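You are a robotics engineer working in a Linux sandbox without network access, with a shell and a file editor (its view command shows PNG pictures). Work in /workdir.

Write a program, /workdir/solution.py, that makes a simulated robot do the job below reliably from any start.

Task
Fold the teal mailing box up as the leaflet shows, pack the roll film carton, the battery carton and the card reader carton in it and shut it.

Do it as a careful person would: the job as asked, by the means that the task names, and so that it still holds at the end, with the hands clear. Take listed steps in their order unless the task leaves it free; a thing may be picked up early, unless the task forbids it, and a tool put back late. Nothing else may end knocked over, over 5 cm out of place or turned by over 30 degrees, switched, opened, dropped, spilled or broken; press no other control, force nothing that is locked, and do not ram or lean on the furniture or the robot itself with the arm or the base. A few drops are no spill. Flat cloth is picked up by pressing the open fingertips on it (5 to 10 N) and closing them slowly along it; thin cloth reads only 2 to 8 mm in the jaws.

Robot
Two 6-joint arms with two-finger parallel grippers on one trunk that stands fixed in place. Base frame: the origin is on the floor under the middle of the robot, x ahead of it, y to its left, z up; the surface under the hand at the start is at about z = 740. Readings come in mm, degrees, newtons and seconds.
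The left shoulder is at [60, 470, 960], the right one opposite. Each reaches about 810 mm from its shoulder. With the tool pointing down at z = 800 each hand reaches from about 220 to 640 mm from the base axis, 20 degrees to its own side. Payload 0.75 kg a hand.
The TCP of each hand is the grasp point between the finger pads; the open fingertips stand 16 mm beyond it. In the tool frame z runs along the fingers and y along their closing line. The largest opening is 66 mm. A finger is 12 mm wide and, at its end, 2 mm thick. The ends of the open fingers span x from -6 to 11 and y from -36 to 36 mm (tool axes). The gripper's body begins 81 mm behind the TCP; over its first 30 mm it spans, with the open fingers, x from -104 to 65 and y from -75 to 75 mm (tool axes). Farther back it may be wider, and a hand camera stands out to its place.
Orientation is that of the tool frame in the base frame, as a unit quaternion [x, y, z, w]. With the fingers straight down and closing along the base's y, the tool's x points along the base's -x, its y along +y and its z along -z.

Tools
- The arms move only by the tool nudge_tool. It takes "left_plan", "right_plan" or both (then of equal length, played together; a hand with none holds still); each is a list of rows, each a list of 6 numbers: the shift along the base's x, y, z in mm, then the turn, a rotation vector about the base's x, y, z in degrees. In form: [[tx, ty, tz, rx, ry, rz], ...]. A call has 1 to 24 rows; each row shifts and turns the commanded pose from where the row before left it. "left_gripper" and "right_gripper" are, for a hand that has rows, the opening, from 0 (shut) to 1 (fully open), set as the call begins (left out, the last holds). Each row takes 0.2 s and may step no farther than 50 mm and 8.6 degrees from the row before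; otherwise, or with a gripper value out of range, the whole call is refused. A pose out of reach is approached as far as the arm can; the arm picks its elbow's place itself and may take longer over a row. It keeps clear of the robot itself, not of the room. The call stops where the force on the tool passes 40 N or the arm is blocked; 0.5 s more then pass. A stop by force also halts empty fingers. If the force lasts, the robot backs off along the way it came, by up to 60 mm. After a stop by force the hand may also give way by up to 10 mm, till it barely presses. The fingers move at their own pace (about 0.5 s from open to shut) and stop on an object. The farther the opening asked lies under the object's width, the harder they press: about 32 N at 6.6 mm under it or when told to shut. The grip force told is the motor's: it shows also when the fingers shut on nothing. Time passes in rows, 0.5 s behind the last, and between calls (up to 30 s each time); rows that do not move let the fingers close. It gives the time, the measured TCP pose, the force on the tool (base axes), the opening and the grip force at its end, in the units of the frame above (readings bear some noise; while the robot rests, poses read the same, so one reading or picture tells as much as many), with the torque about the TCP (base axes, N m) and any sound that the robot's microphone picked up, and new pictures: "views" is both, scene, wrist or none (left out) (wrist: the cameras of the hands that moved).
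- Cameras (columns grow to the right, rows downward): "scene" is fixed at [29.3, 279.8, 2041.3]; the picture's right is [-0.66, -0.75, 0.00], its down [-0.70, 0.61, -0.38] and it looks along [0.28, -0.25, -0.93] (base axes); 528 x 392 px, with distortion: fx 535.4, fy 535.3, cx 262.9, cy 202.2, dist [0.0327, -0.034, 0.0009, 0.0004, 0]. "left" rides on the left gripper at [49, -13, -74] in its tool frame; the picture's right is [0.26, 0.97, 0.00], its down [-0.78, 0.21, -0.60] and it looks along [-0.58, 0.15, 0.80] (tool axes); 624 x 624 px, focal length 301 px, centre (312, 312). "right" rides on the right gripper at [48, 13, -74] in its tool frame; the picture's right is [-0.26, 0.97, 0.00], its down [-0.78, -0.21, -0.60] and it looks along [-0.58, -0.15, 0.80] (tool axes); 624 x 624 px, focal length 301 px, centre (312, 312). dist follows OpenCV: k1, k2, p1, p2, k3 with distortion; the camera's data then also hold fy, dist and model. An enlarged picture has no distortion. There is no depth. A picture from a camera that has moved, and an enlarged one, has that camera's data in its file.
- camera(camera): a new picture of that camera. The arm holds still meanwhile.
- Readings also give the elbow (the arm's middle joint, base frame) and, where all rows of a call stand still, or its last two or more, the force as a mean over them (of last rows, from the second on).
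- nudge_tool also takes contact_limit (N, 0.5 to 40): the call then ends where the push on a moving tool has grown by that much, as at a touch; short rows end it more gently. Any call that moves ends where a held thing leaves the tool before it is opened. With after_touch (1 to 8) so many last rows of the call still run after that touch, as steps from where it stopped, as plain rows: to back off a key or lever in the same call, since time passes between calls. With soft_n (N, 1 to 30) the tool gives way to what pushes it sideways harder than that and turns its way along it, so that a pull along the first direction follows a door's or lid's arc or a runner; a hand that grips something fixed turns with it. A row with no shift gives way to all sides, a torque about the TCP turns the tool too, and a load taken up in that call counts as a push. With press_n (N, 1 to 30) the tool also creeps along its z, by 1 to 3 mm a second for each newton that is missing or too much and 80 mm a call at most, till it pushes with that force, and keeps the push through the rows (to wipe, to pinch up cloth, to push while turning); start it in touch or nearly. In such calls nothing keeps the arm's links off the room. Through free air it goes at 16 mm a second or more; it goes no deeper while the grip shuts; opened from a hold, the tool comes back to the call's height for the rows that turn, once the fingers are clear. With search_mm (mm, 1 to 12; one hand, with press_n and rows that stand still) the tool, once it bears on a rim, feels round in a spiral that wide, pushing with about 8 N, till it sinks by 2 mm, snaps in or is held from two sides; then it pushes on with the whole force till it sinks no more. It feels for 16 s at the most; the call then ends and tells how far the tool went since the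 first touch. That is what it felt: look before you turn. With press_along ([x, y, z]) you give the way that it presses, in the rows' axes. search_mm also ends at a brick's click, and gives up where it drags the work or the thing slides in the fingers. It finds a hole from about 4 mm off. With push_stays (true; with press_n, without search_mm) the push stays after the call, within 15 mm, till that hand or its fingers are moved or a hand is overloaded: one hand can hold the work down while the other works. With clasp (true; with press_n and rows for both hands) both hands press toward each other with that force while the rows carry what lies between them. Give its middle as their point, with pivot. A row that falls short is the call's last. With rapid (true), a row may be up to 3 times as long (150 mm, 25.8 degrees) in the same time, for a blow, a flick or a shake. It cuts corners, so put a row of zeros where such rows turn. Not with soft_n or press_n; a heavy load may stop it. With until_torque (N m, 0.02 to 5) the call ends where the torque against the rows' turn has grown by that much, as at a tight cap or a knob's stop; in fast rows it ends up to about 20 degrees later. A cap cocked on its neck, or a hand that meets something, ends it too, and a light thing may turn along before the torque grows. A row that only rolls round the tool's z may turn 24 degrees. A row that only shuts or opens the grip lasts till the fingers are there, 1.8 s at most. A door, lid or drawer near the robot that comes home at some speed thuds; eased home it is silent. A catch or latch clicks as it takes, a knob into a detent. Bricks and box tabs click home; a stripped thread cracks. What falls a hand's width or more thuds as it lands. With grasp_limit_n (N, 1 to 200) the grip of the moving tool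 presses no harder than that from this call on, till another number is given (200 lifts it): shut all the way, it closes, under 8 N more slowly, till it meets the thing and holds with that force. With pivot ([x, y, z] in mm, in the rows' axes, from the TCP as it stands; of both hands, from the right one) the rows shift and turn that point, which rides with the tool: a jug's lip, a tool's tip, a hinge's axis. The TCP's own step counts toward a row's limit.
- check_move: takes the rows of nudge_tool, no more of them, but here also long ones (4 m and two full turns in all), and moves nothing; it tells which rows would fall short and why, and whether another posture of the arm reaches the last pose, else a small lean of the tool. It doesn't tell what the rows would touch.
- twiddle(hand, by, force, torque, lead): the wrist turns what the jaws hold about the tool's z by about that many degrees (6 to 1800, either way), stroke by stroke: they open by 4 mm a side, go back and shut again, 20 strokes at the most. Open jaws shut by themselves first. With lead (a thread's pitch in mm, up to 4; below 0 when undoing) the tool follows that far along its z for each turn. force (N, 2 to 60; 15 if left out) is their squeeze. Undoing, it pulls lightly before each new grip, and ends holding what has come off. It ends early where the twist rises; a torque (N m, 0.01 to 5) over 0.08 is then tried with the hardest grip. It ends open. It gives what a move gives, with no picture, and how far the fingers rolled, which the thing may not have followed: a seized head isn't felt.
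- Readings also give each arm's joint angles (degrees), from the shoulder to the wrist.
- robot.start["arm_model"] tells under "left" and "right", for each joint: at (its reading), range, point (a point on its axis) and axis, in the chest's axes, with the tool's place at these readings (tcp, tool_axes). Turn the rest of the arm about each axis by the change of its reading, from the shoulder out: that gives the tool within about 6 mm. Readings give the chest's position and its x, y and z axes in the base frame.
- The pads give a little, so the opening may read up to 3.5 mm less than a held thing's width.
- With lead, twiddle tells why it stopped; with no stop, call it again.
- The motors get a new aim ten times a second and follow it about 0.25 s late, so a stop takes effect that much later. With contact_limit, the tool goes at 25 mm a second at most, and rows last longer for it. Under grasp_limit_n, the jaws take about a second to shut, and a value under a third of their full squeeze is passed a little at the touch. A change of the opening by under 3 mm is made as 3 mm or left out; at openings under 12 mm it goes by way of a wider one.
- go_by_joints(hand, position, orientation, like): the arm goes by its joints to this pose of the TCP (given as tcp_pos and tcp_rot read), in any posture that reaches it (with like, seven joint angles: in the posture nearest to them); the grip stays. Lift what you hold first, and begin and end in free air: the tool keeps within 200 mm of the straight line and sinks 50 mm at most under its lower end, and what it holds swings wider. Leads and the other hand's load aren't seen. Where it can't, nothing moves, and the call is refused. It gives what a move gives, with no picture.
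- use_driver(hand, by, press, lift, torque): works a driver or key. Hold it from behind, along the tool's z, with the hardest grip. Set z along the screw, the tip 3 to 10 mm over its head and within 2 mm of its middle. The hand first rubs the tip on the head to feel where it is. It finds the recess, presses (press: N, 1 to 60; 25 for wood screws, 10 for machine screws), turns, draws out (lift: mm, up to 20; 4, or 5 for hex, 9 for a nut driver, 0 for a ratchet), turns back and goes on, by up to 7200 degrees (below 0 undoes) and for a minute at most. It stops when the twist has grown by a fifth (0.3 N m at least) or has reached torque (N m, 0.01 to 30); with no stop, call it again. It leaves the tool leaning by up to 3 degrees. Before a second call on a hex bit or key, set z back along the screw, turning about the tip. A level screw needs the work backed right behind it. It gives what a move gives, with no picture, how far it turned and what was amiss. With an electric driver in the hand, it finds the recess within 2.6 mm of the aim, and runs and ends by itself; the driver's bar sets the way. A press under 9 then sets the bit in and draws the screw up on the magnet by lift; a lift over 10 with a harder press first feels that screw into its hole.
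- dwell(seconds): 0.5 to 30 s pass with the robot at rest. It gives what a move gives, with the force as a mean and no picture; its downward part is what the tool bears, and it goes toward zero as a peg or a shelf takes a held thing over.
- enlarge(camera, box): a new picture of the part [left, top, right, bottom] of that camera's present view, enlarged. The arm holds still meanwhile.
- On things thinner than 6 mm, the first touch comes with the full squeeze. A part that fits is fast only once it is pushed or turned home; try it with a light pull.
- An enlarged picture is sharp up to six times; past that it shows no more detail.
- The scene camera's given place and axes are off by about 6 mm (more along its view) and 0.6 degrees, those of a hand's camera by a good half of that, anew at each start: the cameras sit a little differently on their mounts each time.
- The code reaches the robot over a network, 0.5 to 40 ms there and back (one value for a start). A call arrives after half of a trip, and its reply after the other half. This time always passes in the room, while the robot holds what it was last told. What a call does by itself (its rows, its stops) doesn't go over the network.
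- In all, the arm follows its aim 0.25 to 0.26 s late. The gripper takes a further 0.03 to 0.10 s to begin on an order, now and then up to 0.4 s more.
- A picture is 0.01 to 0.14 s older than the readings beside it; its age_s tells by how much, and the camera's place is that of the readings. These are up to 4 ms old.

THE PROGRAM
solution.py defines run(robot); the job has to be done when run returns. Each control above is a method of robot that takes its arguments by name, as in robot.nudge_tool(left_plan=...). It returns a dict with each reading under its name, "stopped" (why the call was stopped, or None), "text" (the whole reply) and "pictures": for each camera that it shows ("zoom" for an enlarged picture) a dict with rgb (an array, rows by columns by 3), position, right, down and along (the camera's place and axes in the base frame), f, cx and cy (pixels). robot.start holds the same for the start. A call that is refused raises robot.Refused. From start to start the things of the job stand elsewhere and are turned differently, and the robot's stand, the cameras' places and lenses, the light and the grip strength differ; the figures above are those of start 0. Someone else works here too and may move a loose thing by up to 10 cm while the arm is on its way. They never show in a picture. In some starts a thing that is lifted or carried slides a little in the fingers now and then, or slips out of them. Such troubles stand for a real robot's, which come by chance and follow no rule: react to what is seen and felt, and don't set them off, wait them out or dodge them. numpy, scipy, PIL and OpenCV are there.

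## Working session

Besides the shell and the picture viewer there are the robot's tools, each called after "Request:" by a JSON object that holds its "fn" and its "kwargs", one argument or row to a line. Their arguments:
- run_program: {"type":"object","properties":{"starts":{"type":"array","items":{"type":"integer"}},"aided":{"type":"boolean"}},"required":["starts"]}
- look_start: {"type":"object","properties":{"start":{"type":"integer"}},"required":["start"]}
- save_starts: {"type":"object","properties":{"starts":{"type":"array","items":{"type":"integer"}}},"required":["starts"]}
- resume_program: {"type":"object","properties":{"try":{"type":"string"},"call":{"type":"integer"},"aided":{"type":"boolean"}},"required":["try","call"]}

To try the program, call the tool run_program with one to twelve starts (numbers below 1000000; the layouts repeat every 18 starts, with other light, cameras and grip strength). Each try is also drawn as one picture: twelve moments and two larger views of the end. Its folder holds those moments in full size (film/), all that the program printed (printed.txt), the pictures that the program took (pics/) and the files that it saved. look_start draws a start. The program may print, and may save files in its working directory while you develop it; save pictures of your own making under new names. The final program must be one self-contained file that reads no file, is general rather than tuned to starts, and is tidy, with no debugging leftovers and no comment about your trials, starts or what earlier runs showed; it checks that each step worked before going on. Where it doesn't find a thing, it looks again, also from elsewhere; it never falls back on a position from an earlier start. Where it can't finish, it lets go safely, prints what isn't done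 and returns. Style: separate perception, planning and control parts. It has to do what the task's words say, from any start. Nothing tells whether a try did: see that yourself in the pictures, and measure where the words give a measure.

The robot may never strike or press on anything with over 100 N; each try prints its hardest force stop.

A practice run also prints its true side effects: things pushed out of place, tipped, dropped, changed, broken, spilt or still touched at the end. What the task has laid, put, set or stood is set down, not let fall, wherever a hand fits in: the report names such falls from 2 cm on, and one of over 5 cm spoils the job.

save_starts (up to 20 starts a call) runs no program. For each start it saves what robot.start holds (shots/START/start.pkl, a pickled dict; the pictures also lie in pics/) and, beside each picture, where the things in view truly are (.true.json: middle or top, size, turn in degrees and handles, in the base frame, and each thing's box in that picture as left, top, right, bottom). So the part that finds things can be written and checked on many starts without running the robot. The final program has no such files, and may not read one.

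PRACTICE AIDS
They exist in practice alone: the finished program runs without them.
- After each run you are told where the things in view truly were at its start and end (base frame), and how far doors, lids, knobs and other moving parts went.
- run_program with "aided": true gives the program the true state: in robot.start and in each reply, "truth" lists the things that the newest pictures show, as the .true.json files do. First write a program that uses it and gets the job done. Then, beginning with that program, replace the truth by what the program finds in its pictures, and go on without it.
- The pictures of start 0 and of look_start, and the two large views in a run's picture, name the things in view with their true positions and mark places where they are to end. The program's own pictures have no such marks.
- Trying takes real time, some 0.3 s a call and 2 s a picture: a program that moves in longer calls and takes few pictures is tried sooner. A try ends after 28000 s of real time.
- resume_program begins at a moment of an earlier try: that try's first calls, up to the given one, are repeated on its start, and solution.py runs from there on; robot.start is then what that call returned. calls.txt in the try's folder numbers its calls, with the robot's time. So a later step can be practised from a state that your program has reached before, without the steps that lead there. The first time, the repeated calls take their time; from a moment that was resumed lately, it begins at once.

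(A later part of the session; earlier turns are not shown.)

```bash
cd /workdir && cat dev/a_geo.py dev/b_kin.py dev/c_model.py
```

```text
from functools import lru_cache
from itertools import product

import cv2
import numpy as np
from scipy.optimize import least_squares
from scipy.spatial import cKDTree
from scipy.spatial.transform import Rotation

HANDS = ("left", "right")
EX, EY, EZ = np.eye(3)


def vec(*values):
    return np.array(values, float)


def unit(v):
    return np.asarray(v, float) / np.linalg.norm(v)


def turn(rotvec):
    """Rotation matrix of a rotation vector in degrees."""
    x, y, z = np.radians(rotvec)
    angle = np.sqrt(x * x + y * y + z * z)
    if angle < 1e-12:
        return np.eye(3)
    k = np.array([[0, -z, y], [z, 0, -x], [-y, x, 0]]) / angle
    return np.eye(3) + np.sin(angle) * k + (1 - np.cos(angle)) * k @ k


def rotvec(matrix):
    return np.degrees(Rotation.from_matrix(matrix[:3, :3]).as_rotvec())


def pose(position=(0, 0, 0), rotation=None):
    m = np.eye(4)
    m[:3, 3] = position
    if rotation is not None:
        m[:3, :3] = rotation
    return m


def inverse(m):
    return pose(-m[:3, :3].T @ m[:3, 3], m[:3, :3].T)


def apply(m, points):
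    return np.asarray(points, float) @ m[:3, :3].T + m[:3, 3]


def turn_about(point, rotation_vector):
    r = turn(rotation_vector)
    return pose(point - r @ point, r)


def flat_pose(x, y, yaw, z=0.0):
    return pose((x, y, z), turn((0, 0, yaw)))


def yaw_of(m):
    return np.degrees(np.arctan2(m[1, 0], m[0, 0]))


def wrap(angle, period=360.0):
    return (angle + period / 2) % period - period / 2


def blend(a, b, s):
    """The pose at the fraction s of the way from a to b."""
    return pose(a[:3, 3] + s * (b[:3, 3] - a[:3, 3]),
                turn(s * rotvec(b[:3, :3] @ a[:3, :3].T)) @ a[:3, :3])


def sind(a):
    return np.sin(np.radians(a))


def cosd(a):
    return np.cos(np.radians(a))


class Kinematics:
    """Six joints with a spherical wrist; angles in degrees."""

    UPPER = vec(59.5, 0, 300)
    FOREARM = 300.0
    HAND = 199.75
    LOW = vec(-175, -104, 2, -175, -105, -175)
    HIGH = vec(175, 70, 178, 175, 126, 175)

    def __init__(self, hand):
        self.sign = -1.0 if hand == "left" else 1.0
        self.shoulder = vec(60, -470 * self.sign, 960)

    def chain(self, q):
        """Tool pose, and a point and the direction of each joint's axis."""
        local = (self.sign * EZ, EY, EY, self.sign * EZ, EY, self.sign * EZ)
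        links = (0 * EZ, self.UPPER, self.FOREARM * EZ, 0 * EZ, 0 * EZ, self.HAND * EZ)
        p, r, points, axes = self.shoulder, np.eye(3), [], []
        for angle, axis, link in zip(q, local, links):
            points.append(p)
            axes.append(r @ axis)
            r = r @ turn(axis * angle)
            p = p + r @ link
        return pose(p, r), np.array(points), np.array(axes)

    def forward(self, q):
        return self.chain(q)[0]

    def jacobian(self, q):
        """Tool shift (mm) and turn (rad) per radian of each joint."""
        tool, points, axes = self.chain(q)
        return np.vstack([np.cross(axes, tool[:3, 3] - points).T, axes.T])

    def solve(self, tool, near):
        """Joint angles for a tool pose, nearest to `near`; None if out of reach."""
        w = tool[:3, 3] - self.HAND * tool[:3, 2] - self.shoulder
        upper, reach = np.linalg.norm(self.UPPER), np.linalg.norm(w)
        c = (reach ** 2 - upper ** 2 - self.FOREARM ** 2) / (2 * upper * self.FOREARM)
        if abs(c) > 0.995:
            return None
        bend, heading = np.arccos(c), np.arctan2(w[1], w[0])
        lean = np.arctan2(np.hypot(w[0], w[1]), w[2]) - np.arctan2(
            self.FOREARM * np.sin(bend), upper + self.FOREARM * c)
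        crook = np.arctan2(self.UPPER[0], self.UPPER[2])
        arm = np.degrees([self.sign * heading, lean - crook, bend + crook])
        m = (turn(EZ * np.degrees(heading)) @ turn(EY * (arm[1] + arm[2]))).T @ tool[:3, :3]
        found = []
        for flip in (1, -1):
            wrist = np.degrees([self.sign * np.arctan2(flip * m[1, 2], flip * m[0, 2]),
                                flip * np.arccos(np.clip(m[2, 2], -1, 1)),
                                self.sign * np.arctan2(flip * m[2, 1], -flip * m[2, 0])])
            found.append(np.r_[arm, near[3:] + wrap(wrist - near[3:])])
        return min(found, key=lambda q: np.abs(q - near).sum())

    def weight_torques(self, q):
        """The torques (N m) that the arm's own weight puts on its joints."""
        tool, points, axes = self.chain(q)
        masses = (((points[1] + points[2]) / 2, 0.8, 2), ((points[2] + points[3]) / 2, 0.55, 3),
                  (apply(tool, (-12, 0, -110)), 0.75, 6))
        torques = np.zeros(6)
        for centre, mass, joints in masses:
            moments = np.cross(centre - points[:joints], (0, 0, -9.81e-3 * mass))
            torques[:joints] += (moments * axes[:joints]).sum(1)
        return torques

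    def margin(self, q):
        """Degrees left to the nearest joint limit."""
        return -1.0 if q is None else min((q - self.LOW).min(), (self.HIGH - q).min())


TABLE_Z = 740.0
CARD = 3.0


def mirrored(half):
    return half + [(-x, y) for x, y in reversed(half)]


def make_panels():
    """name: (parent, point on the crease, crease axis, outline), all in the flat blank's frame."""
    panels = {
        "base": (None, None, None, mirrored([(86.5, -71.5), (86.5, 71.5)])),
        "front": ("base", (0, -71.5), (-1, 0), mirrored([(88.3, -125.6), (88.3, -78), (86.5, -71.5)])),
        "top": ("front", (0, -124.6), (-1, 0), mirrored([(84.5, -131.2), (84.5, -124.6)])),
        "inner": ("top", (0, -131.2), (-1, 0), mirrored(
            [(30.3, -183.3), (32.3, -186.2), (63.5, -186.2), (65.5, -183.3), (81.3, -183.3), (84.3, -131.2)])),
        "back": ("base", (0, 71.5), (1, 0), mirrored([(86.6, 71.5), (86.6, 125.6)])),
        "lid": ("back", (0, 124.9), (1, 0), mirrored([(82.8, 124.9), (82.8, 258.2)])),
        "flap": ("lid", (0, 257.8), (1, 0), mirrored([(77.3, 257.8), (65.5, 302.3)])),
    }
    ear = [(90, 68.3), (138.1, 68.3), (138.1, 108.5), (128.2, 128.4), (90, 128.4)]
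    wing = [(82.2, 131.5), (91.4, 133.5), (100.3, 139.1), (109.3, 149.1), (118.2, 163), (127.2, 181),
            (127.2, 233.7), (82.2, 251.2)]
    side = [(86.5, -69.1), (139.8, -69.1), (139.8, 69.1), (86.5, 69.1)]
    for tag, s in (("L", -1), ("R", 1)):
        panels["side" + tag] = ("base", (s * 86.5, 0), (0, -s), [(s * x, y) for x, y in side][::s])
        panels["wing" + tag] = ("lid", (s * 82.2, 0), (0, -s), [(s * x, y) for x, y in wing][::s])
        for end, e in (("F", -1), ("B", 1)):
            panels["ear" + end + tag] = ("side" + tag, (0, e * 68.3), (e, 0),
                                         [(s * x, e * y) for x, y in ear][::s * e])
    return {name: (parent, parent and vec(*point, CARD / 2), parent and vec(*axis, 0), np.array(outline, float))
            for name, (parent, point, axis, outline) in panels.items()}


PANELS = make_panels()
CREASES = [name for name in PANELS if name != "base"]
SLOTS = [np.array([(s * 29.4, -67.8), (s * 29.4, -63.2), (s * 66.2, -63.2), (s * 66.2, -67.8)][::s])
         for s in (-1, 1)]


def panel_poses(angles):
    """Where each panel's points of the flat blank have gone, in the box's frame."""
    poses = {}
    for name, (parent, point, axis, _) in PANELS.items():
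        poses[name] = poses[parent] @ turn_about(point, axis * angles.get(name, 0.0)) if parent else np.eye(4)
    return poses


def inside(outline, points):
    x, y = points[..., 0, None], points[..., 1, None]
    a, b = outline, np.roll(outline, -1, 0)
    crosses = (a[:, 1] > y) != (b[:, 1] > y)
    at = a[:, 0] + (y - a[:, 1]) * (b[:, 0] - a[:, 0]) / (b[:, 1] - a[:, 1] + 1e-9)
    return (crosses & (x < at)).sum(-1) % 2 == 1


def make_edges(spacing=4.0):
    """Points on the cut edges of each panel, with the outward normals there."""
    edges = {}
    for name, (_, _, _, outline) in PANELS.items():
        points, normals = [], []
        for loop in [outline] + (SLOTS if name == "base" else []):
            for a, b in zip(loop, np.roll(loop, -1, 0)):
                length = np.linalg.norm(b - a)
                count = int((length - 2) / spacing + 0.5)
                for s in (np.arange(count) + 0.5) / max(count, 1):
                    points.append(a + (b - a) * s)
                    normals.append(vec(b[1] - a[1], a[0] - b[0]) / length)
        points, normals = np.array(points), np.array(normals)
        cut = np.ones(len(points), bool)
        for other in PANELS:
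            if other != name:
                cut &= ~inside(PANELS[other][3], points + 0.6 * normals)
        edges[name] = (points[cut], normals[cut])
    return edges


EDGES = make_edges()
```

```bash
cd /workdir && cat dev/d_see.py dev/e_find.py
```

```text
class Picture:
    """One picture, free of distortion, with the colour measures that the search for edges needs."""

    def __init__(self, data):
        rgb = np.ascontiguousarray(data["rgb"])
        self.f, self.cx, self.cy = data["f"], data["cx"] - 0.5, data["cy"] - 0.5
        if data.get("dist") is not None:
            matrix = np.array([[self.f, 0, self.cx], [0, self.f, self.cy], [0, 0, 1]])
            rgb = cv2.undistort(rgb, matrix, np.array(data["dist"], float))
        axes = np.stack([data["right"], data["down"], data["along"]], 1)
        self.told_pose = pose(data["position"], Rotation.from_matrix(axes).as_matrix())
        self.rgb = rgb
        self.height, self.width = rgb.shape[:2]
        smooth = cv2.GaussianBlur(rgb.astype(np.float32), (0, 0), 0.7)
        r, g, b = cv2.split(smooth)
        self.grey = (r + g + b) / 3
        self.chroma = (g + b) / 2 - r
        self.tealness = self.chroma / (self.grey + 12)
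        self.teal = self.tealness > 0.25
        self.card_grey = np.percentile(self.grey[self.teal], 70) if self.teal.any() else 100.0
        dark = (self.tealness < 0.2) & (self.grey < 0.95 * self.card_grey)
        bulk = cv2.morphologyEx(dark.astype(np.uint8), cv2.MORPH_OPEN, disc(6))
        self.hidden = cv2.dilate(bulk, disc(3)) > 0

    def project(self, camera, points):
        p = apply(inverse(camera), points)
        depth = np.maximum(p[..., 2], 1e-3)
        return np.stack([self.cx + self.f * p[..., 0] / depth, self.cy + self.f * p[..., 1] / depth], -1)

    def onto_level(self, camera, pixels, z):
        """Where the rays through these pixels meet the level z."""
        pixels = np.asarray(pixels, float)
        rays = np.stack([(pixels[..., 0] - self.cx) / self.f, (pixels[..., 1] - self.cy) / self.f,
                         np.ones(pixels.shape[:-1])], -1) @ camera[:3, :3].T
        return camera[:3, 3] + rays * ((z - camera[2, 3]) / rays[..., 2:])

    def holds(self, pixels, border=3):
        return ((pixels[..., 0] > border) & (pixels[..., 0] < self.width - 1 - border)
                & (pixels[..., 1] > border) & (pixels[..., 1] < self.height - 1 - border))

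    @staticmethod
    def sample(image, pixels):
        grid = np.atleast_2d(pixels[..., 0]).astype(np.float32), np.atleast_2d(pixels[..., 1]).astype(np.float32)
        values = cv2.remap(image.astype(np.float32), *grid, cv2.INTER_LINEAR, borderMode=cv2.BORDER_REPLICATE)
        return values.reshape(pixels.shape[:-1])


def disc(radius):
    return cv2.getStructuringElement(cv2.MORPH_ELLIPSE, (2 * radius + 1, 2 * radius + 1))


def first_card(poses, eye, points):
    """For the rays from the eye through the points: the fraction of the way at which each meets card first."""
    nearest = np.full(len(points), np.inf)
    for name, m in poses.items():
        back = inverse(m)
        e, p = apply(back, eye), apply(back, points)
        face = CARD if e[2] > CARD / 2 else 0.0
        s = (face - e[2]) / (p[:, 2] - e[2] + 1e-9)
        at = e[:2] + s[:, None] * (p[:, :2] - e[:2])
        outline = PANELS[name][3]
        near = np.flatnonzero((s > 0) & (at > outline.min(0)).all(1) & (at < outline.max(0)).all(1))
        hit = inside(outline, at[near])
        for slot in SLOTS if name == "base" else []:
            hit &= ~inside(slot, at[near])
        nearest[near[hit]] = np.minimum(nearest[near[hit]], s[near[hit]])
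    return nearest


def visible_edges(picture, camera, box, angles):
    """The points of the cut edges in view: panel, point on the flat blank, outward normal in the picture,
    and whether the card's colour ends there (else more card lies behind)."""
    poses = {name: box @ m for name, m in panel_poses(angles).items()}
    eye = camera[:3, 3]
    names, local, world, along, outward, rim = [], [], [], [], [], []
    for name, (points, normals) in EDGES.items():
        m = poses[name]
        e = apply(inverse(m), eye)
        p = np.c_[points, np.full(len(points), CARD if e[2] > CARD / 2 else 0.0)]
        n = np.c_[normals, np.zeros(len(points))]
        distance = np.linalg.norm(e - p, axis=1)
        keep = abs(e[2] - CARD / 2) / distance > 0.06
        names += [name] * keep.sum()
        local.append(p[keep])
        world.append(apply(m, p[keep]))
        outward.append(n[keep] @ m[:3, :3].T)
        along.append(np.cross(n[keep], EZ) @ m[:3, :3].T)
        rim.append((((e - p) * n).sum(1) / distance * CARD * picture.f / distance)[keep])
    names = np.array(names)
    local, world, along, outward, rim = map(np.concatenate, (local, world, along, outward, rim))
    pixels = picture.project(camera, world)
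    tangent = picture.project(camera, world + 0.1 * along) - pixels
    normal = np.c_[tangent[:, 1], -tangent[:, 0]] / (np.linalg.norm(tangent, axis=1)[:, None] + 1e-9)
    normal *= np.sign(((picture.project(camera, world + 0.1 * outward) - pixels) * normal).sum(1))[:, None]
    depth = apply(inverse(camera), world)[:, 2]
    keep = picture.holds(pixels) & (depth > 20)
    names, local, world, normal, rim, depth = (a[keep] for a in (names, local, world, normal, rim, depth))
    keep = first_card(poses, eye, world) > 1 - 1.5 / depth
    beyond = world + (normal @ camera[:3, :2].T) * (2.5 * depth / picture.f)[:, None]
    ends = (rim > 1.5) | np.isinf(first_card(poses, eye, beyond))
    return names[keep], local[keep], normal[keep], ends[keep]


def edge_candidates(picture, pixels, normal, ends, reach, count=3):
    """Offsets along the normals (px) at which the card's face seems to end; NaN where there is none."""
    steps = np.arange(-reach - 3, reach + 4)
    line = pixels[:, None] + steps[None, :, None] * normal[:, None]
    side = np.c_[normal[:, 1], -normal[:, 0]][:, None]
    chroma, grey, tealness = (sum(picture.sample(image, line + k * side) for k in (-1.5, 0, 1.5)) / 3
                              for image in (picture.chroma, picture.grey, picture.tealness))
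    blocked = (picture.sample(picture.hidden, line) > 0) | ~picture.holds(line, 1)
    fall = (chroma[:, 1:-3] - chroma[:, 3:-1]) / (np.maximum(chroma[:, :-4], 0) + 10)
    step = np.abs(grey[:, 1:-3] - grey[:, 3:-1]) / (grey[:, 2:-2] + 10)
    valid = (tealness[:, :-4] > 0.25) & ~blocked[:, 2:-2] & ~blocked[:, 4:]
    sharp = np.where(ends[:, None], chroma[:, 1:-3] - chroma[:, 3:-1], np.abs(grey[:, 1:-3] - grey[:, 3:-1]))
    score = np.where(ends[:, None], fall / 0.16, np.where(tealness[:, 4:] > 0.25, step / 0.07, 0))
    left, middle, right = sharp[:, :-2], sharp[:, 1:-1], sharp[:, 2:]
    peak = (middle >= left) & (middle > right) & valid[:, 1:-1] & (score[:, 1:-1] > 1)
    offset = steps[3:-3] + np.clip(0.5 * (left - right) / np.minimum(left - 2 * middle + right, -1e-6), -0.5, 0.5)
    order = np.argsort(np.where(peak, np.abs(offset), np.inf), 1)[:, :count]
    return np.take_along_axis(np.where(peak, offset, np.nan), order, 1)


def ancestors(name):
    return [] if name == "base" else [name] + ancestors(PANELS[name][0])


class Fit:
    """Fits the card's model to a picture. The unknowns are a shift and turn of the camera (in its own axes),
    a shift and turn of the box (in its own axes), and the angles of the creases."""

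    def __init__(self, picture, camera, box, angles, spread):
        self.picture, self.start = picture, (camera, box, dict(angles))
        self.prior = np.linalg.inv(spread + 1e-8 * np.eye(len(spread)))
        self.x = np.zeros(12 + len(CREASES))
        self.information = np.zeros_like(self.prior)

    def state(self):
        camera, box, angles = self.start
        x = self.x
        return (camera @ pose(x[:3], turn(x[3:6])), box @ pose(x[6:9], turn(x[9:12])),
                {name: angles.get(name, 0.0) + x[12 + i] for i, name in enumerate(CREASES)})

    def linearise(self, names, local, normal):
        camera, box, angles = self.state()
        poses = {name: box @ m for name, m in panel_poses(angles).items()}
        world = np.zeros_like(local)
        for name in set(names):
            world[names == name] = apply(poses[name], local[names == name])
        p = apply(inverse(camera), world)
        pull = np.c_[normal, -(normal * p[:, :2]).sum(1) / p[:, 2]] * (self.picture.f / p[:, 2:])
        pull_world = pull @ camera[:3, :3].T
        jacobian = np.zeros((len(p), len(self.x)))
        jacobian[:, :3] = -pull
        jacobian[:, 3:6] = -np.radians(np.cross(p, pull))
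        jacobian[:, 6:9] = pull_world @ box[:3, :3]
        jacobian[:, 9:12] = np.radians(np.cross(world - box[:3, 3], pull_world) @ box[:3, :3])
        for name in set(names):
            rows = names == name
            for crease in ancestors(name):
                _, point, axis, _ = PANELS[crease]
                arm = world[rows] - apply(poses[crease], point)
                jacobian[rows, 12 + CREASES.index(crease)] = np.radians(
                    np.cross(arm, pull_world[rows]) @ (poses[crease][:3, :3] @ axis))
        return self.picture.project(camera, world), jacobian

    def run(self, reaches=(16, 8, 4)):
        for reach in reaches:
            names, local, normal, ends = visible_edges(self.picture, *self.state())
            self.names, self.matched, self.shown = names, np.zeros(len(names), bool), np.zeros(len(names), bool)
            if len(names) < 10:
                return self
            origin, _ = self.linearise(names, local, normal)
            found = edge_candidates(self.picture, origin, normal, ends, reach)
            for scale in reach * vec(0.6, 0.45, 0.3, 0.25):
                pixels, jacobian = self.linearise(names, local, normal)
                misses = np.nan_to_num(found - ((pixels - origin) * normal).sum(1)[:, None], nan=1e3)
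                miss = misses[np.arange(len(misses)), np.abs(misses).argmin(1)]
                weight = np.where(ends, 1.0, 0.5) / (1 + (miss / scale) ** 2) ** 2 / (1.0 + scale) ** 2
                self.information = jacobian.T @ (weight[:, None] * jacobian)
                self.x += np.linalg.solve(self.information + self.prior,
                                          jacobian.T @ (weight * miss) - self.prior @ self.x)
            self.pixels, self.miss, self.ends = pixels, miss, ends
            self.shown = self.picture.sample(self.picture.hidden, pixels) == 0
            self.matched = (np.abs(miss) < 1.5) & self.shown
        return self

    def spread(self):
        return np.linalg.inv(self.information + self.prior)

    def share(self, *panels):
        """The share of the edges in plain view that were found where the model has them."""
        rows = self.shown & (np.isin(self.names, panels) if panels else True)
        return (self.matched & rows).sum() / max(rows.sum(), 8)


def silhouette(picture, camera, box, angles, origin, scale, size):
    """The card as the camera sees it, drawn on a map of the table."""
    mask = np.zeros((size, size), np.uint8)
    eye = camera[:3, 3]
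    for name, m in panel_poses(angles).items():
        outline = PANELS[name][3]
        p = apply(box @ m, np.c_[outline, np.full(len(outline), CARD / 2)])
        p = eye + (p - eye) * (box[2, 3] - eye[2]) / (p[:, 2:] - eye[2])
        cv2.fillPoly(mask, [np.round((p[:, 1::-1] - origin[::-1]) / scale * 16).astype(np.int32)], 1, shift=4)
    return mask


def table_map(picture, camera, image, z, low, high, scale):
    """An image resampled onto the level z; rows run along x and columns along y. Also tells what is in view."""
    x, y = np.meshgrid(np.arange(low[0], high[0], scale), np.arange(low[1], high[1], scale), indexing="ij")
    points = np.stack([x, y, np.full(x.shape, z)], -1)
    pixels = picture.project(camera, points).astype(np.float32)
    values = cv2.remap(image.astype(np.float32), pixels[..., 0], pixels[..., 1], cv2.INTER_LINEAR)
    return values, picture.holds(pixels, 0)


def search_box(picture, camera, angles, z, yaws, scale=4.0, half=400.0):
    """The pose on the table at which the card's silhouette covers the teal in the picture best."""
    low, high = vec(150, -250) - half, vec(650, 450) + half
    evidence = np.where(picture.teal, 1.0, np.where(picture.hidden, 0.0, -1.0))
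    evidence, in_view = table_map(picture, camera, evidence, z, low, high, scale)
    evidence *= in_view
    middle, best = vec(380, 100), (-np.inf, None)
    for yaw in yaws:
        shape = silhouette(picture, camera, flat_pose(*middle, yaw, z), angles, middle - half, scale,
                           int(2 * half / scale))
        template = 2.0 * shape - cv2.dilate(shape, disc(4))
        _, score, _, (column, row) = cv2.minMaxLoc(
            cv2.matchTemplate(evidence, template.astype(np.float32), cv2.TM_CCORR))
        if score > best[0]:
            best = score, flat_pose(*(low + half + scale * vec(row, column)), yaw, z)
    return best[1]


def spread_of(camera=(0, 0), box=(0, 0), lift=(0, 0), **angles):
    """Covariance for a Fit from the deviations of the camera (mm, degrees), of the box along the table,
    of the box off the table, and of the creases."""
    sigma = np.r_[[camera[0]] * 3, [camera[1]] * 3, box[0], box[0], lift[0], lift[1], lift[1], box[1],
                  [angles.get(name, 0.0) for name in CREASES]]
    return np.diag(sigma ** 2)


def nominal_mount(hand):
    s = -1 if hand == "left" else 1
    axes = np.array([[-0.2562 * s, 0.9666, 0], [-0.776, -0.206 * s, -0.596], [-0.5763, -0.1526 * s, 0.8028]])
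    return pose((48.8, 12.85 * s, -73.05), Rotation.from_matrix(axes.T).as_matrix())


class ArmModel:
    """How an arm and its camera truly stand for given joint readings."""

    PRIOR = np.r_[0.7, 0.5, 0.5, 3, 3, 3, [3] * 3, [0.3] * 3, 3, 3, 1.5]

    def __init__(self, hand, errors=np.zeros(15)):
        self.errors = errors
        self.offset = errors[:6]
        self.mount = nominal_mount(hand) @ pose(errors[6:9], turn(errors[9:12]))
        self.kin = Kinematics(hand)
        self.kin.shoulder = self.kin.shoulder + errors[12:]

    def camera(self, readings):
        return self.kin.forward(readings + self.offset) @ self.mount


def calibrate(sightings, box):
    """Fits both arms' errors and the blank's pose to sightings (hand, joint readings, camera pose in the
    blank's frame, its covariance). Returns the arms' models, the blank's pose and each sighting's misfit."""
    noise = np.diag(vec(0.3, 0.3, 0.3, 0.07, 0.07, 0.07) ** 2)
    weights = [np.linalg.cholesky(np.linalg.inv(0.1 * s[3] + noise)).T for s in sightings]
    prior = np.r_[ArmModel.PRIOR, ArmModel.PRIOR, 15, 15, 2, 3]

    def unpack(x):
        models = {hand: ArmModel(hand, x[15 * i:15 * i + 15]) for i, hand in enumerate(HANDS)}
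        return models, box @ pose(x[30:33], turn(EZ * x[33]))

    def misfits(x):
        models, blank = unpack(x)
        gaps = [inverse(blank @ seen) @ models[hand].camera(readings) for hand, readings, seen, _ in sightings]
        return np.array([w @ np.r_[gap[:3, 3], rotvec(gap)] for w, gap in zip(weights, gaps)])

    x = least_squares(lambda x: np.r_[misfits(x).ravel(), x / prior], np.zeros(len(prior)), x_scale=prior,
                      loss="soft_l1", f_scale=2.0, ftol=1e-4).x
    return *unpack(x), np.linalg.norm(misfits(x), axis=1)
```

```bash
cd /workdir && cat dev/g_rig.py dev/i_job.py dev/j_work.py
```

```text
class Trouble(Exception):
    """A step could not be done."""


NO_PUSH = np.zeros(3)


class Mark:
    """A pose that the tool is to pass, the force (N) it is to push with there, and the speed (mm/s) of the way."""

    def __init__(self, tool, push=NO_PUSH, speed=150.0):
        self.tool, self.push, self.speed = tool, np.asarray(push, float), speed

    def seen_from(self, frame):
        return Mark(frame @ self.tool, frame[:3, :3] @ self.push, self.speed)


class Arm:
    """One arm's state. Its paths list, for each row of 0.2 s, the true joint angles and the tool's push."""

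    SAG = vec(0, 0.203, 0.088, 0.705, 0.6, 0)
    REST = vec(0, 0.147, 0.086, 0, 0, 0)
    FRICTION = vec(0.138, 0.57, 0.076, 0.106, 0.238, 0.168)
    LOAD_FRICTION = vec(0, 0.084, 0.102, 0, 0, 0)
    GIVE = vec(0.25, 0.21, 0.14, 0.8, 0.48, 2.0)

    def __init__(self, hand):
        self.hand = hand
        self.told = Kinematics(hand)
        self.model = ArmModel(hand)
        self.readings = self.sent = self.wanted = None
        self.heading, self.strain = np.ones(6), np.zeros(6)
        self.opening, self.force, self.push = 66.0, np.zeros(3), np.zeros(3)

    def update(self, reply):
        q = np.delete(reply[self.hand + "_joint angles"], 2)
        told = pose(reply[self.hand + "_tcp_pos"], Rotation.from_quat(reply[self.hand + "_tcp_rot"]).as_matrix())
        finer = self.told.solve(told, q)
        self.readings = (finer + q) / 2 if finer is not None and np.abs(finer - q).max() < 0.5 else q
        self.opening, self.force = reply[self.hand + "_opening"], np.array(reply[self.hand + "_force"])

    @property
    def kin(self):
        return self.model.kin

    @property
    def joints(self):
        return self.readings + self.model.offset

    @property
    def aim(self):
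        return self.wanted + self.model.offset

    @property
    def tool(self):
        return self.kin.forward(self.joints)

    @property
    def aimed_tool(self):
        return self.kin.forward(self.aim)

    def command(self, joints, push):
        """The joint command that brings the soft joints to these angles, against weight and friction,
        while the tool pushes with this force."""
        wanted = joints - self.model.offset
        strain = self.GIVE * (push @ self.told.jacobian(wanted)[:3]) / 1000
        step = wanted + strain - self.wanted - self.strain
        self.heading = np.where(np.abs(step) > 0.004, np.sign(step), self.heading)
        self.wanted, self.strain, self.push = wanted, strain, push
        load = self.told.weight_torques(wanted)
        drag = self.FRICTION + self.LOAD_FRICTION * np.abs(load)
        return wanted + strain - self.SAG * load - self.REST + self.heading * drag

    def rows(self, path):
        rows = []
        for joints, push in path:
            command = self.command(joints, push)
            a, b = self.told.forward(self.sent), self.told.forward(command)
            row = np.r_[b[:3, 3] - a[:3, 3], rotvec(b[:3, :3] @ a[:3, :3].T)]
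            excess = max(np.linalg.norm(row[:3]) / 49.5, np.linalg.norm(row[3:]) / 8.5)
            if excess > 1:
                row /= excess
                command = self.told.solve(pose(a[:3, 3] + row[:3], turn(row[3:]) @ a[:3, :3]), command)
            rows.append(row.tolist())
            self.sent = command
        return rows

    def line(self, marks, start=None):
        """A path along straight lines through these marks."""
        q, push = start or (self.aim, self.push)
        a, path = self.kin.forward(q), []
        for mark in marks:
            b = mark.tool
            steps = max(np.linalg.norm(b[:3, 3] - a[:3, 3]) / (0.2 * mark.speed), np.linalg.norm(mark.push - push) / 13,
                        np.linalg.norm(rotvec(b[:3, :3] @ a[:3, :3].T)) / min(6.0, 2.0 + 0.04 * mark.speed), 0.5)
            steps = int(np.ceil(steps - 0.05))
            for s in np.arange(1, steps + 1) / steps:
                q = self.kin.solve(blend(a, b, s), q)
                if self.kin.margin(q) < 1:
                    raise Trouble(f"the {self.hand} hand can't reach {b[:3, 3].round()}")
                path.append((q, push + s * (mark.push - push)))
            a, push = b, mark.push
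        return path

    def swing(self, goal, start=None):
        """A path that is straight in the joints."""
        start = self.aim if start is None else start
        poses = [self.kin.forward(start + s * (goal - start)) for s in np.linspace(0, 1, 13)]
        steps = max(max(np.linalg.norm(b[:3, 3] - a[:3, 3]) / 36, np.linalg.norm(rotvec(b @ inverse(a))) / 7)
                    for a, b in zip(poses, poses[1:])) * 12
        steps = int(max(steps, np.abs(goal - start).max() / 10)) + 1
        return [(start + (goal - start) * (i + 1) / steps, NO_PUSH) for i in range(steps)]


class Rig:
    """Talks to the robot."""

    def __init__(self, robot):
        self.robot = robot
        self.arms = {hand: Arm(hand) for hand in HANDS}
        self.note(robot.start)

    def note(self, reply):
        self.reply = reply
        for arm in self.arms.values():
            if arm.hand + "_tcp_pos" in reply:
                arm.update(reply)
        return reply

    def call(self, name, **arguments):
        return self.note(getattr(self.robot, name)(**arguments))

    def jump(self, hand, joints):
        """Goes by the joints, which also makes the commanded pose known."""
        arm = self.arms[hand]
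        arm.wanted = arm.readings
        command = arm.command(joints, NO_PUSH)
        goal = arm.told.forward(command)
        self.call("go_by_joints", hand=hand, position=goal[:3, 3].tolist(),
                  orientation=Rotation.from_matrix(goal[:3, :3]).as_quat().tolist(),
                  like=np.insert(command, 2, 0).tolist())
        arm.sent = command

    def play(self, paths, openings=None, rest=0, **options):
        """Plays the hands' paths together, with the fingers set to these openings (mm) as they begin."""
        paths = {hand: list(paths.get(hand) or [(self.arms[hand].aim, self.arms[hand].push)]) for hand in {**paths, **(openings or {})}}
        length = max(map(len, paths.values())) + rest
        for first in range(0, length, 24):
            arguments = dict(options)
            for hand, path in paths.items():
                path += [path[-1]] * (length - len(path))
                arguments[hand + "_plan"] = self.arms[hand].rows(path[first:first + 24])
                if hand in (openings or {}):
                    arguments[hand + "_gripper"] = min(openings[hand] / 66.0, 1.0)
            reply = self.call("nudge_tool", **arguments)
            if reply["stopped"] or "short by" in reply["text"]:
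                raise Trouble("a move was cut short: " + str(reply["stopped"] or "out of reach"))

    def picture(self, camera):
        return Picture(self.call("camera", camera=camera)["pictures"][camera])

    def close_up(self, camera_pose, points):
        """The scene camera's enlarged picture of these points."""
        whole = self.robot.start["pictures"]["scene"]
        height, width = whole["rgb"].shape[:2]
        p = apply(inverse(camera_pose), points)
        pixels = p[:, :2] / p[:, 2:] * whole["f"] + (whole["cx"], whole["cy"])
        low = np.clip(pixels.min(0) - 6, 0, (width - 40, height - 40))
        high = np.clip(pixels.max(0) + 6, low + 40, (width, height))
        return Picture(self.call("enlarge", camera="scene", box=[int(v) for v in (*low, *high)])["pictures"]["zoom"])


class Job:
    def __init__(self, robot):
        self.rig = Rig(robot)
        self.arms = self.rig.arms
        self.scene = Picture(robot.start["pictures"]["scene"]).told_pose
        self.box = None
        self.angles = dict.fromkeys(CREASES, 0.0)

    def corners(self, margin=0.0):
        points = np.concatenate([apply(self.box @ m, np.c_[PANELS[name][3], np.zeros(len(PANELS[name][3]))])
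                                 for name, m in panel_poses(self.angles).items()])
        return np.concatenate([points + margin * vec(x, y, 0) for x in (-1, 1) for y in (-1, 1)])

    def find_blank(self):
        whole = self.rig.picture("scene")
        self.box = search_box(whole, self.scene, self.angles, TABLE_Z, range(0, 360, 4))
        picture = self.rig.close_up(self.scene, self.corners(15))
        fit = Fit(picture, self.scene, self.box, {}, spread_of(camera=(6, 0.6), box=(5, 2))).run((24, 12, 6, 4))
        show(fit, "blank")
        self.box = fit.state()[1]
        return fit

    def survey(self):
        for hand, arm in self.arms.items():
            self.rig.jump(hand, parked(arm))
        overview = self.find_blank()
        sightings = []
        for hand, arm in self.arms.items():
            errors = np.eye(4)
            for i, q in enumerate(survey_postures(arm, self.box)):
                self.rig.play({hand: arm.swing(q)}, rest=2, views="wrist")
                picture = Picture(self.rig.reply["pictures"][hand])
                guess = arm.model.camera(arm.readings)
                fit = Fit(picture, guess @ errors, self.box, {}, spread_of(camera=(8, 4))).run((40, 30, 16, 8, 4))
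                show(fit, hand)
                if fit.share() > 0.7:
                    errors = inverse(guess) @ fit.state()[0]
                    sightings.append((hand, arm.readings, inverse(self.box) @ fit.state()[0], fit.spread()[:6, :6]))
            self.rig.play({hand: arm.swing(parked(arm))})
        models, box, misfit = calibrate(sightings, self.box)
        log('misfit', misfit, [m.errors for m in models.values()], box[:3, 3], yaw_of(box))
        for hand, arm in self.arms.items():
            arm.model = models[hand]
        self.box = box
        guess = box @ inverse(overview.state()[1]) @ overview.state()[0]
        self.scene = Fit(overview.picture, guess, box, {}, spread_of(camera=(6, 0.6))).run((6, 4)).state()[0]

    def look(self, camera="scene", reaches=(20, 10, 5, 4), slack=(6, 3), **loose):
        if camera == "scene":
            picture, where, sure = self.rig.close_up(self.scene, self.corners(15)), self.scene, (0.1, 0.01)
        else:
            arm = self.arms[camera]
            picture, where, sure = self.rig.picture(camera), arm.model.camera(arm.readings), (0.5, 0.15)
        spread = spread_of(camera=sure, box=slack, lift=(0.3, 0.2), **{**dict.fromkeys(CREASES, 1.5), **loose})
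        fit = Fit(picture, where, self.box, self.angles, spread).run(reaches)
        _, box, self.angles = fit.state()
        self.box = flat_pose(*box[:2, 3], yaw_of(box), self.box[2, 3])
        show(fit, camera)
        return fit


class Work(Job):
    def room(self):
        return Room(self.box, self.angles)

    def other(self, hand):
        return HANDS[1 - HANDS.index(hand)]

    def reach(self, hand, stroke, *runs):
        """Brings a hand through free air to where a stroke begins."""
        path = route(self.arms[hand], stroke.marks(self.box, *runs)[0].tool, stroke.opening, self.room(),
                     self.arms[self.other(hand)])
        self.rig.play({hand: path}, {hand: stroke.opening})

    def perform(self, hand, stroke, *runs, rest=0):
        self.rig.play({hand: self.arms[hand].line(stroke.marks(self.box, *runs))}, rest=rest)

    def rise(self, *hands, by=70):
        paths = {}
        for hand in hands:
            arm = self.arms[hand]
            here = arm.aimed_tool.copy()
            here[:2, 3] = arm.tool[:2, 3]
            paths[hand] = arm.line([Mark(here), Mark(pose(by * EZ) @ here)])
        self.rig.play(paths)

    def park(self, hand):
        arm = self.arms[hand]
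        self.rig.play({hand: route(arm, arm.kin.forward(parked(arm)), 0, self.room(), self.arms[self.other(hand)])})

    def drag(self, goal):
        """Slides the card over the table under the fingertips of both hands."""
        for _ in range(3):
            shift = inverse(self.box) @ goal
            if np.linalg.norm(shift[:2, 3]) < 6 and abs(yaw_of(shift)) < 3:
                return
            steps = int((np.linalg.norm(shift[:2, 3]) + 2.5 * abs(yaw_of(shift))) / 15) + 1
            stages = [blend(self.box, goal, s) for s in np.linspace(0, 1, steps + 1)]
            choices = {hand: rated(arm, drags(arm, stages, self.angles), np.eye(4), self.room())
                       for hand, arm in self.arms.items()}
            worth, *strokes = best_pair(*choices.values())
            if worth == -np.inf:
                raise Trouble("the hands can't slide the card")
            strokes = dict(zip(HANDS, strokes))
            for hand, stroke in strokes.items():
                stroke = stroke.seen_from(inverse(self.box))
                self.reach(hand, stroke)
                self.perform(hand, stroke, "press")
            paths = {hand: self.arms[hand].line(stroke.marks(np.eye(4), "slide")) for hand, stroke in strokes.items()}
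            self.rig.play(paths, rest=1)
            for _ in range(3):
                lags = {hand: (arm.aimed_tool - arm.tool)[:3, 3] * (1, 1, 0) for hand, arm in self.arms.items()}
                log('lags',lags)
                if max(map(np.linalg.norm, lags.values())) < 3:
                    break
                self.rig.play({hand: [(arm.aim, arm.push + 0.7 * lags[hand])] for hand, arm in self.arms.items()}, rest=1)
            self.box = goal
            self.rise(*HANDS)
            self.look(slack=(10, 4), reaches=(40, 20, 10, 5, 4))

    def team(self, strokes, spots, force=26):
        """The working hand, its stroke, and the stroke by which the other hand holds the card down."""
        best, room = (-np.inf,), self.room()
        for hand, arm in self.arms.items():
            helper = self.arms[self.other(hand)]
            work = rated(arm, strokes(arm), self.box, room)
            if work:
                found = best_pair(work, rated(helper, holds(helper, self.box, spots, force), self.box, room))
                best = max(best, (*found, hand), key=lambda choice: choice[0])
        if best[0] == -np.inf:
            raise Trouble("no way for the hands to share the work")
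        log('team', best[3], round(best[0], 1))
        return best[3], best[1], best[2]

    def hold(self, hand, stroke):
        self.reach(hand, stroke)
        self.perform(hand, stroke)
        tip(self, hand, tag='hold')

    def get_under(self, hand, stroke):
        arm = self.arms[hand]
        self.reach(hand, stroke)
        free = arm.opening
        for attempt in range(4):
            self.perform(hand, stroke, "scoop", rest=1)
            tip(self, hand, tag='scoop')
            if attempt and arm.opening > free + 0.6:
                return
            self.perform(hand, stroke, "back")
        raise Trouble("the finger doesn't get under the card")

    def fold_side(self, name):
        spots = [(0, -45), (0, 45), (40 if name == "sideL" else -40, -45)]
        hand, stroke, holding = self.team(lambda arm: scoops(self.angles, name, 53.3, (0, -25, 25, -45, 45), 150), spots)
        self.hold(self.other(hand), holding)
        self.get_under(hand, stroke)
        self.perform(hand, stroke, "fold", rest=1)
        tip(self, hand, tag='fold')
        self.perform(hand, stroke, "ease")
        self.angles[name] = 68
        self.rise(*HANDS)
        self.look(**{name: 15})

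    def push_over(self, name, pushes, spots, rests_at):
        hand, stroke, holding = self.team(lambda arm: pushes(arm, self.box, self.angles, name), spots, 20)
        self.hold(self.other(hand), holding)
        self.reach(hand, stroke)
        tip(self, hand, tag='start')
        self.perform(hand, stroke, "fold", rest=1)
        tip(self, hand, tag='fold')
        self.perform(hand, stroke, "ease")
        self.angles[name] = rests_at
        self.rise(*HANDS)
        log(tstr())

    def fold_ear(self, name):
        end = -1 if name[3] == "F" else 1
        self.push_over(name, ear_pushes, [(0, -end * 45), (0, -end * 100), (0, end * 100), (0, end * 150)], 72)

    def stand_side(self, name):
        self.push_over(name, side_pushes, [(0, 100), (0, -100), (0, 160), (0, -150)], 68)

    def raise_front(self):
        hand, stroke, holding = self.team(lambda arm: front_scoops(self.angles), [(0, 40), (-30, 45), (30, 45)])
        self.hold(self.other(hand), holding)
        self.get_under(hand, stroke)
        stepwise(self, hand, stroke, "fold")
        self.perform(hand, stroke, "ease")
        self.angles.update(front=47, top=15, inner=15)
        self.rise(*HANDS)
        log(tstr())
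```

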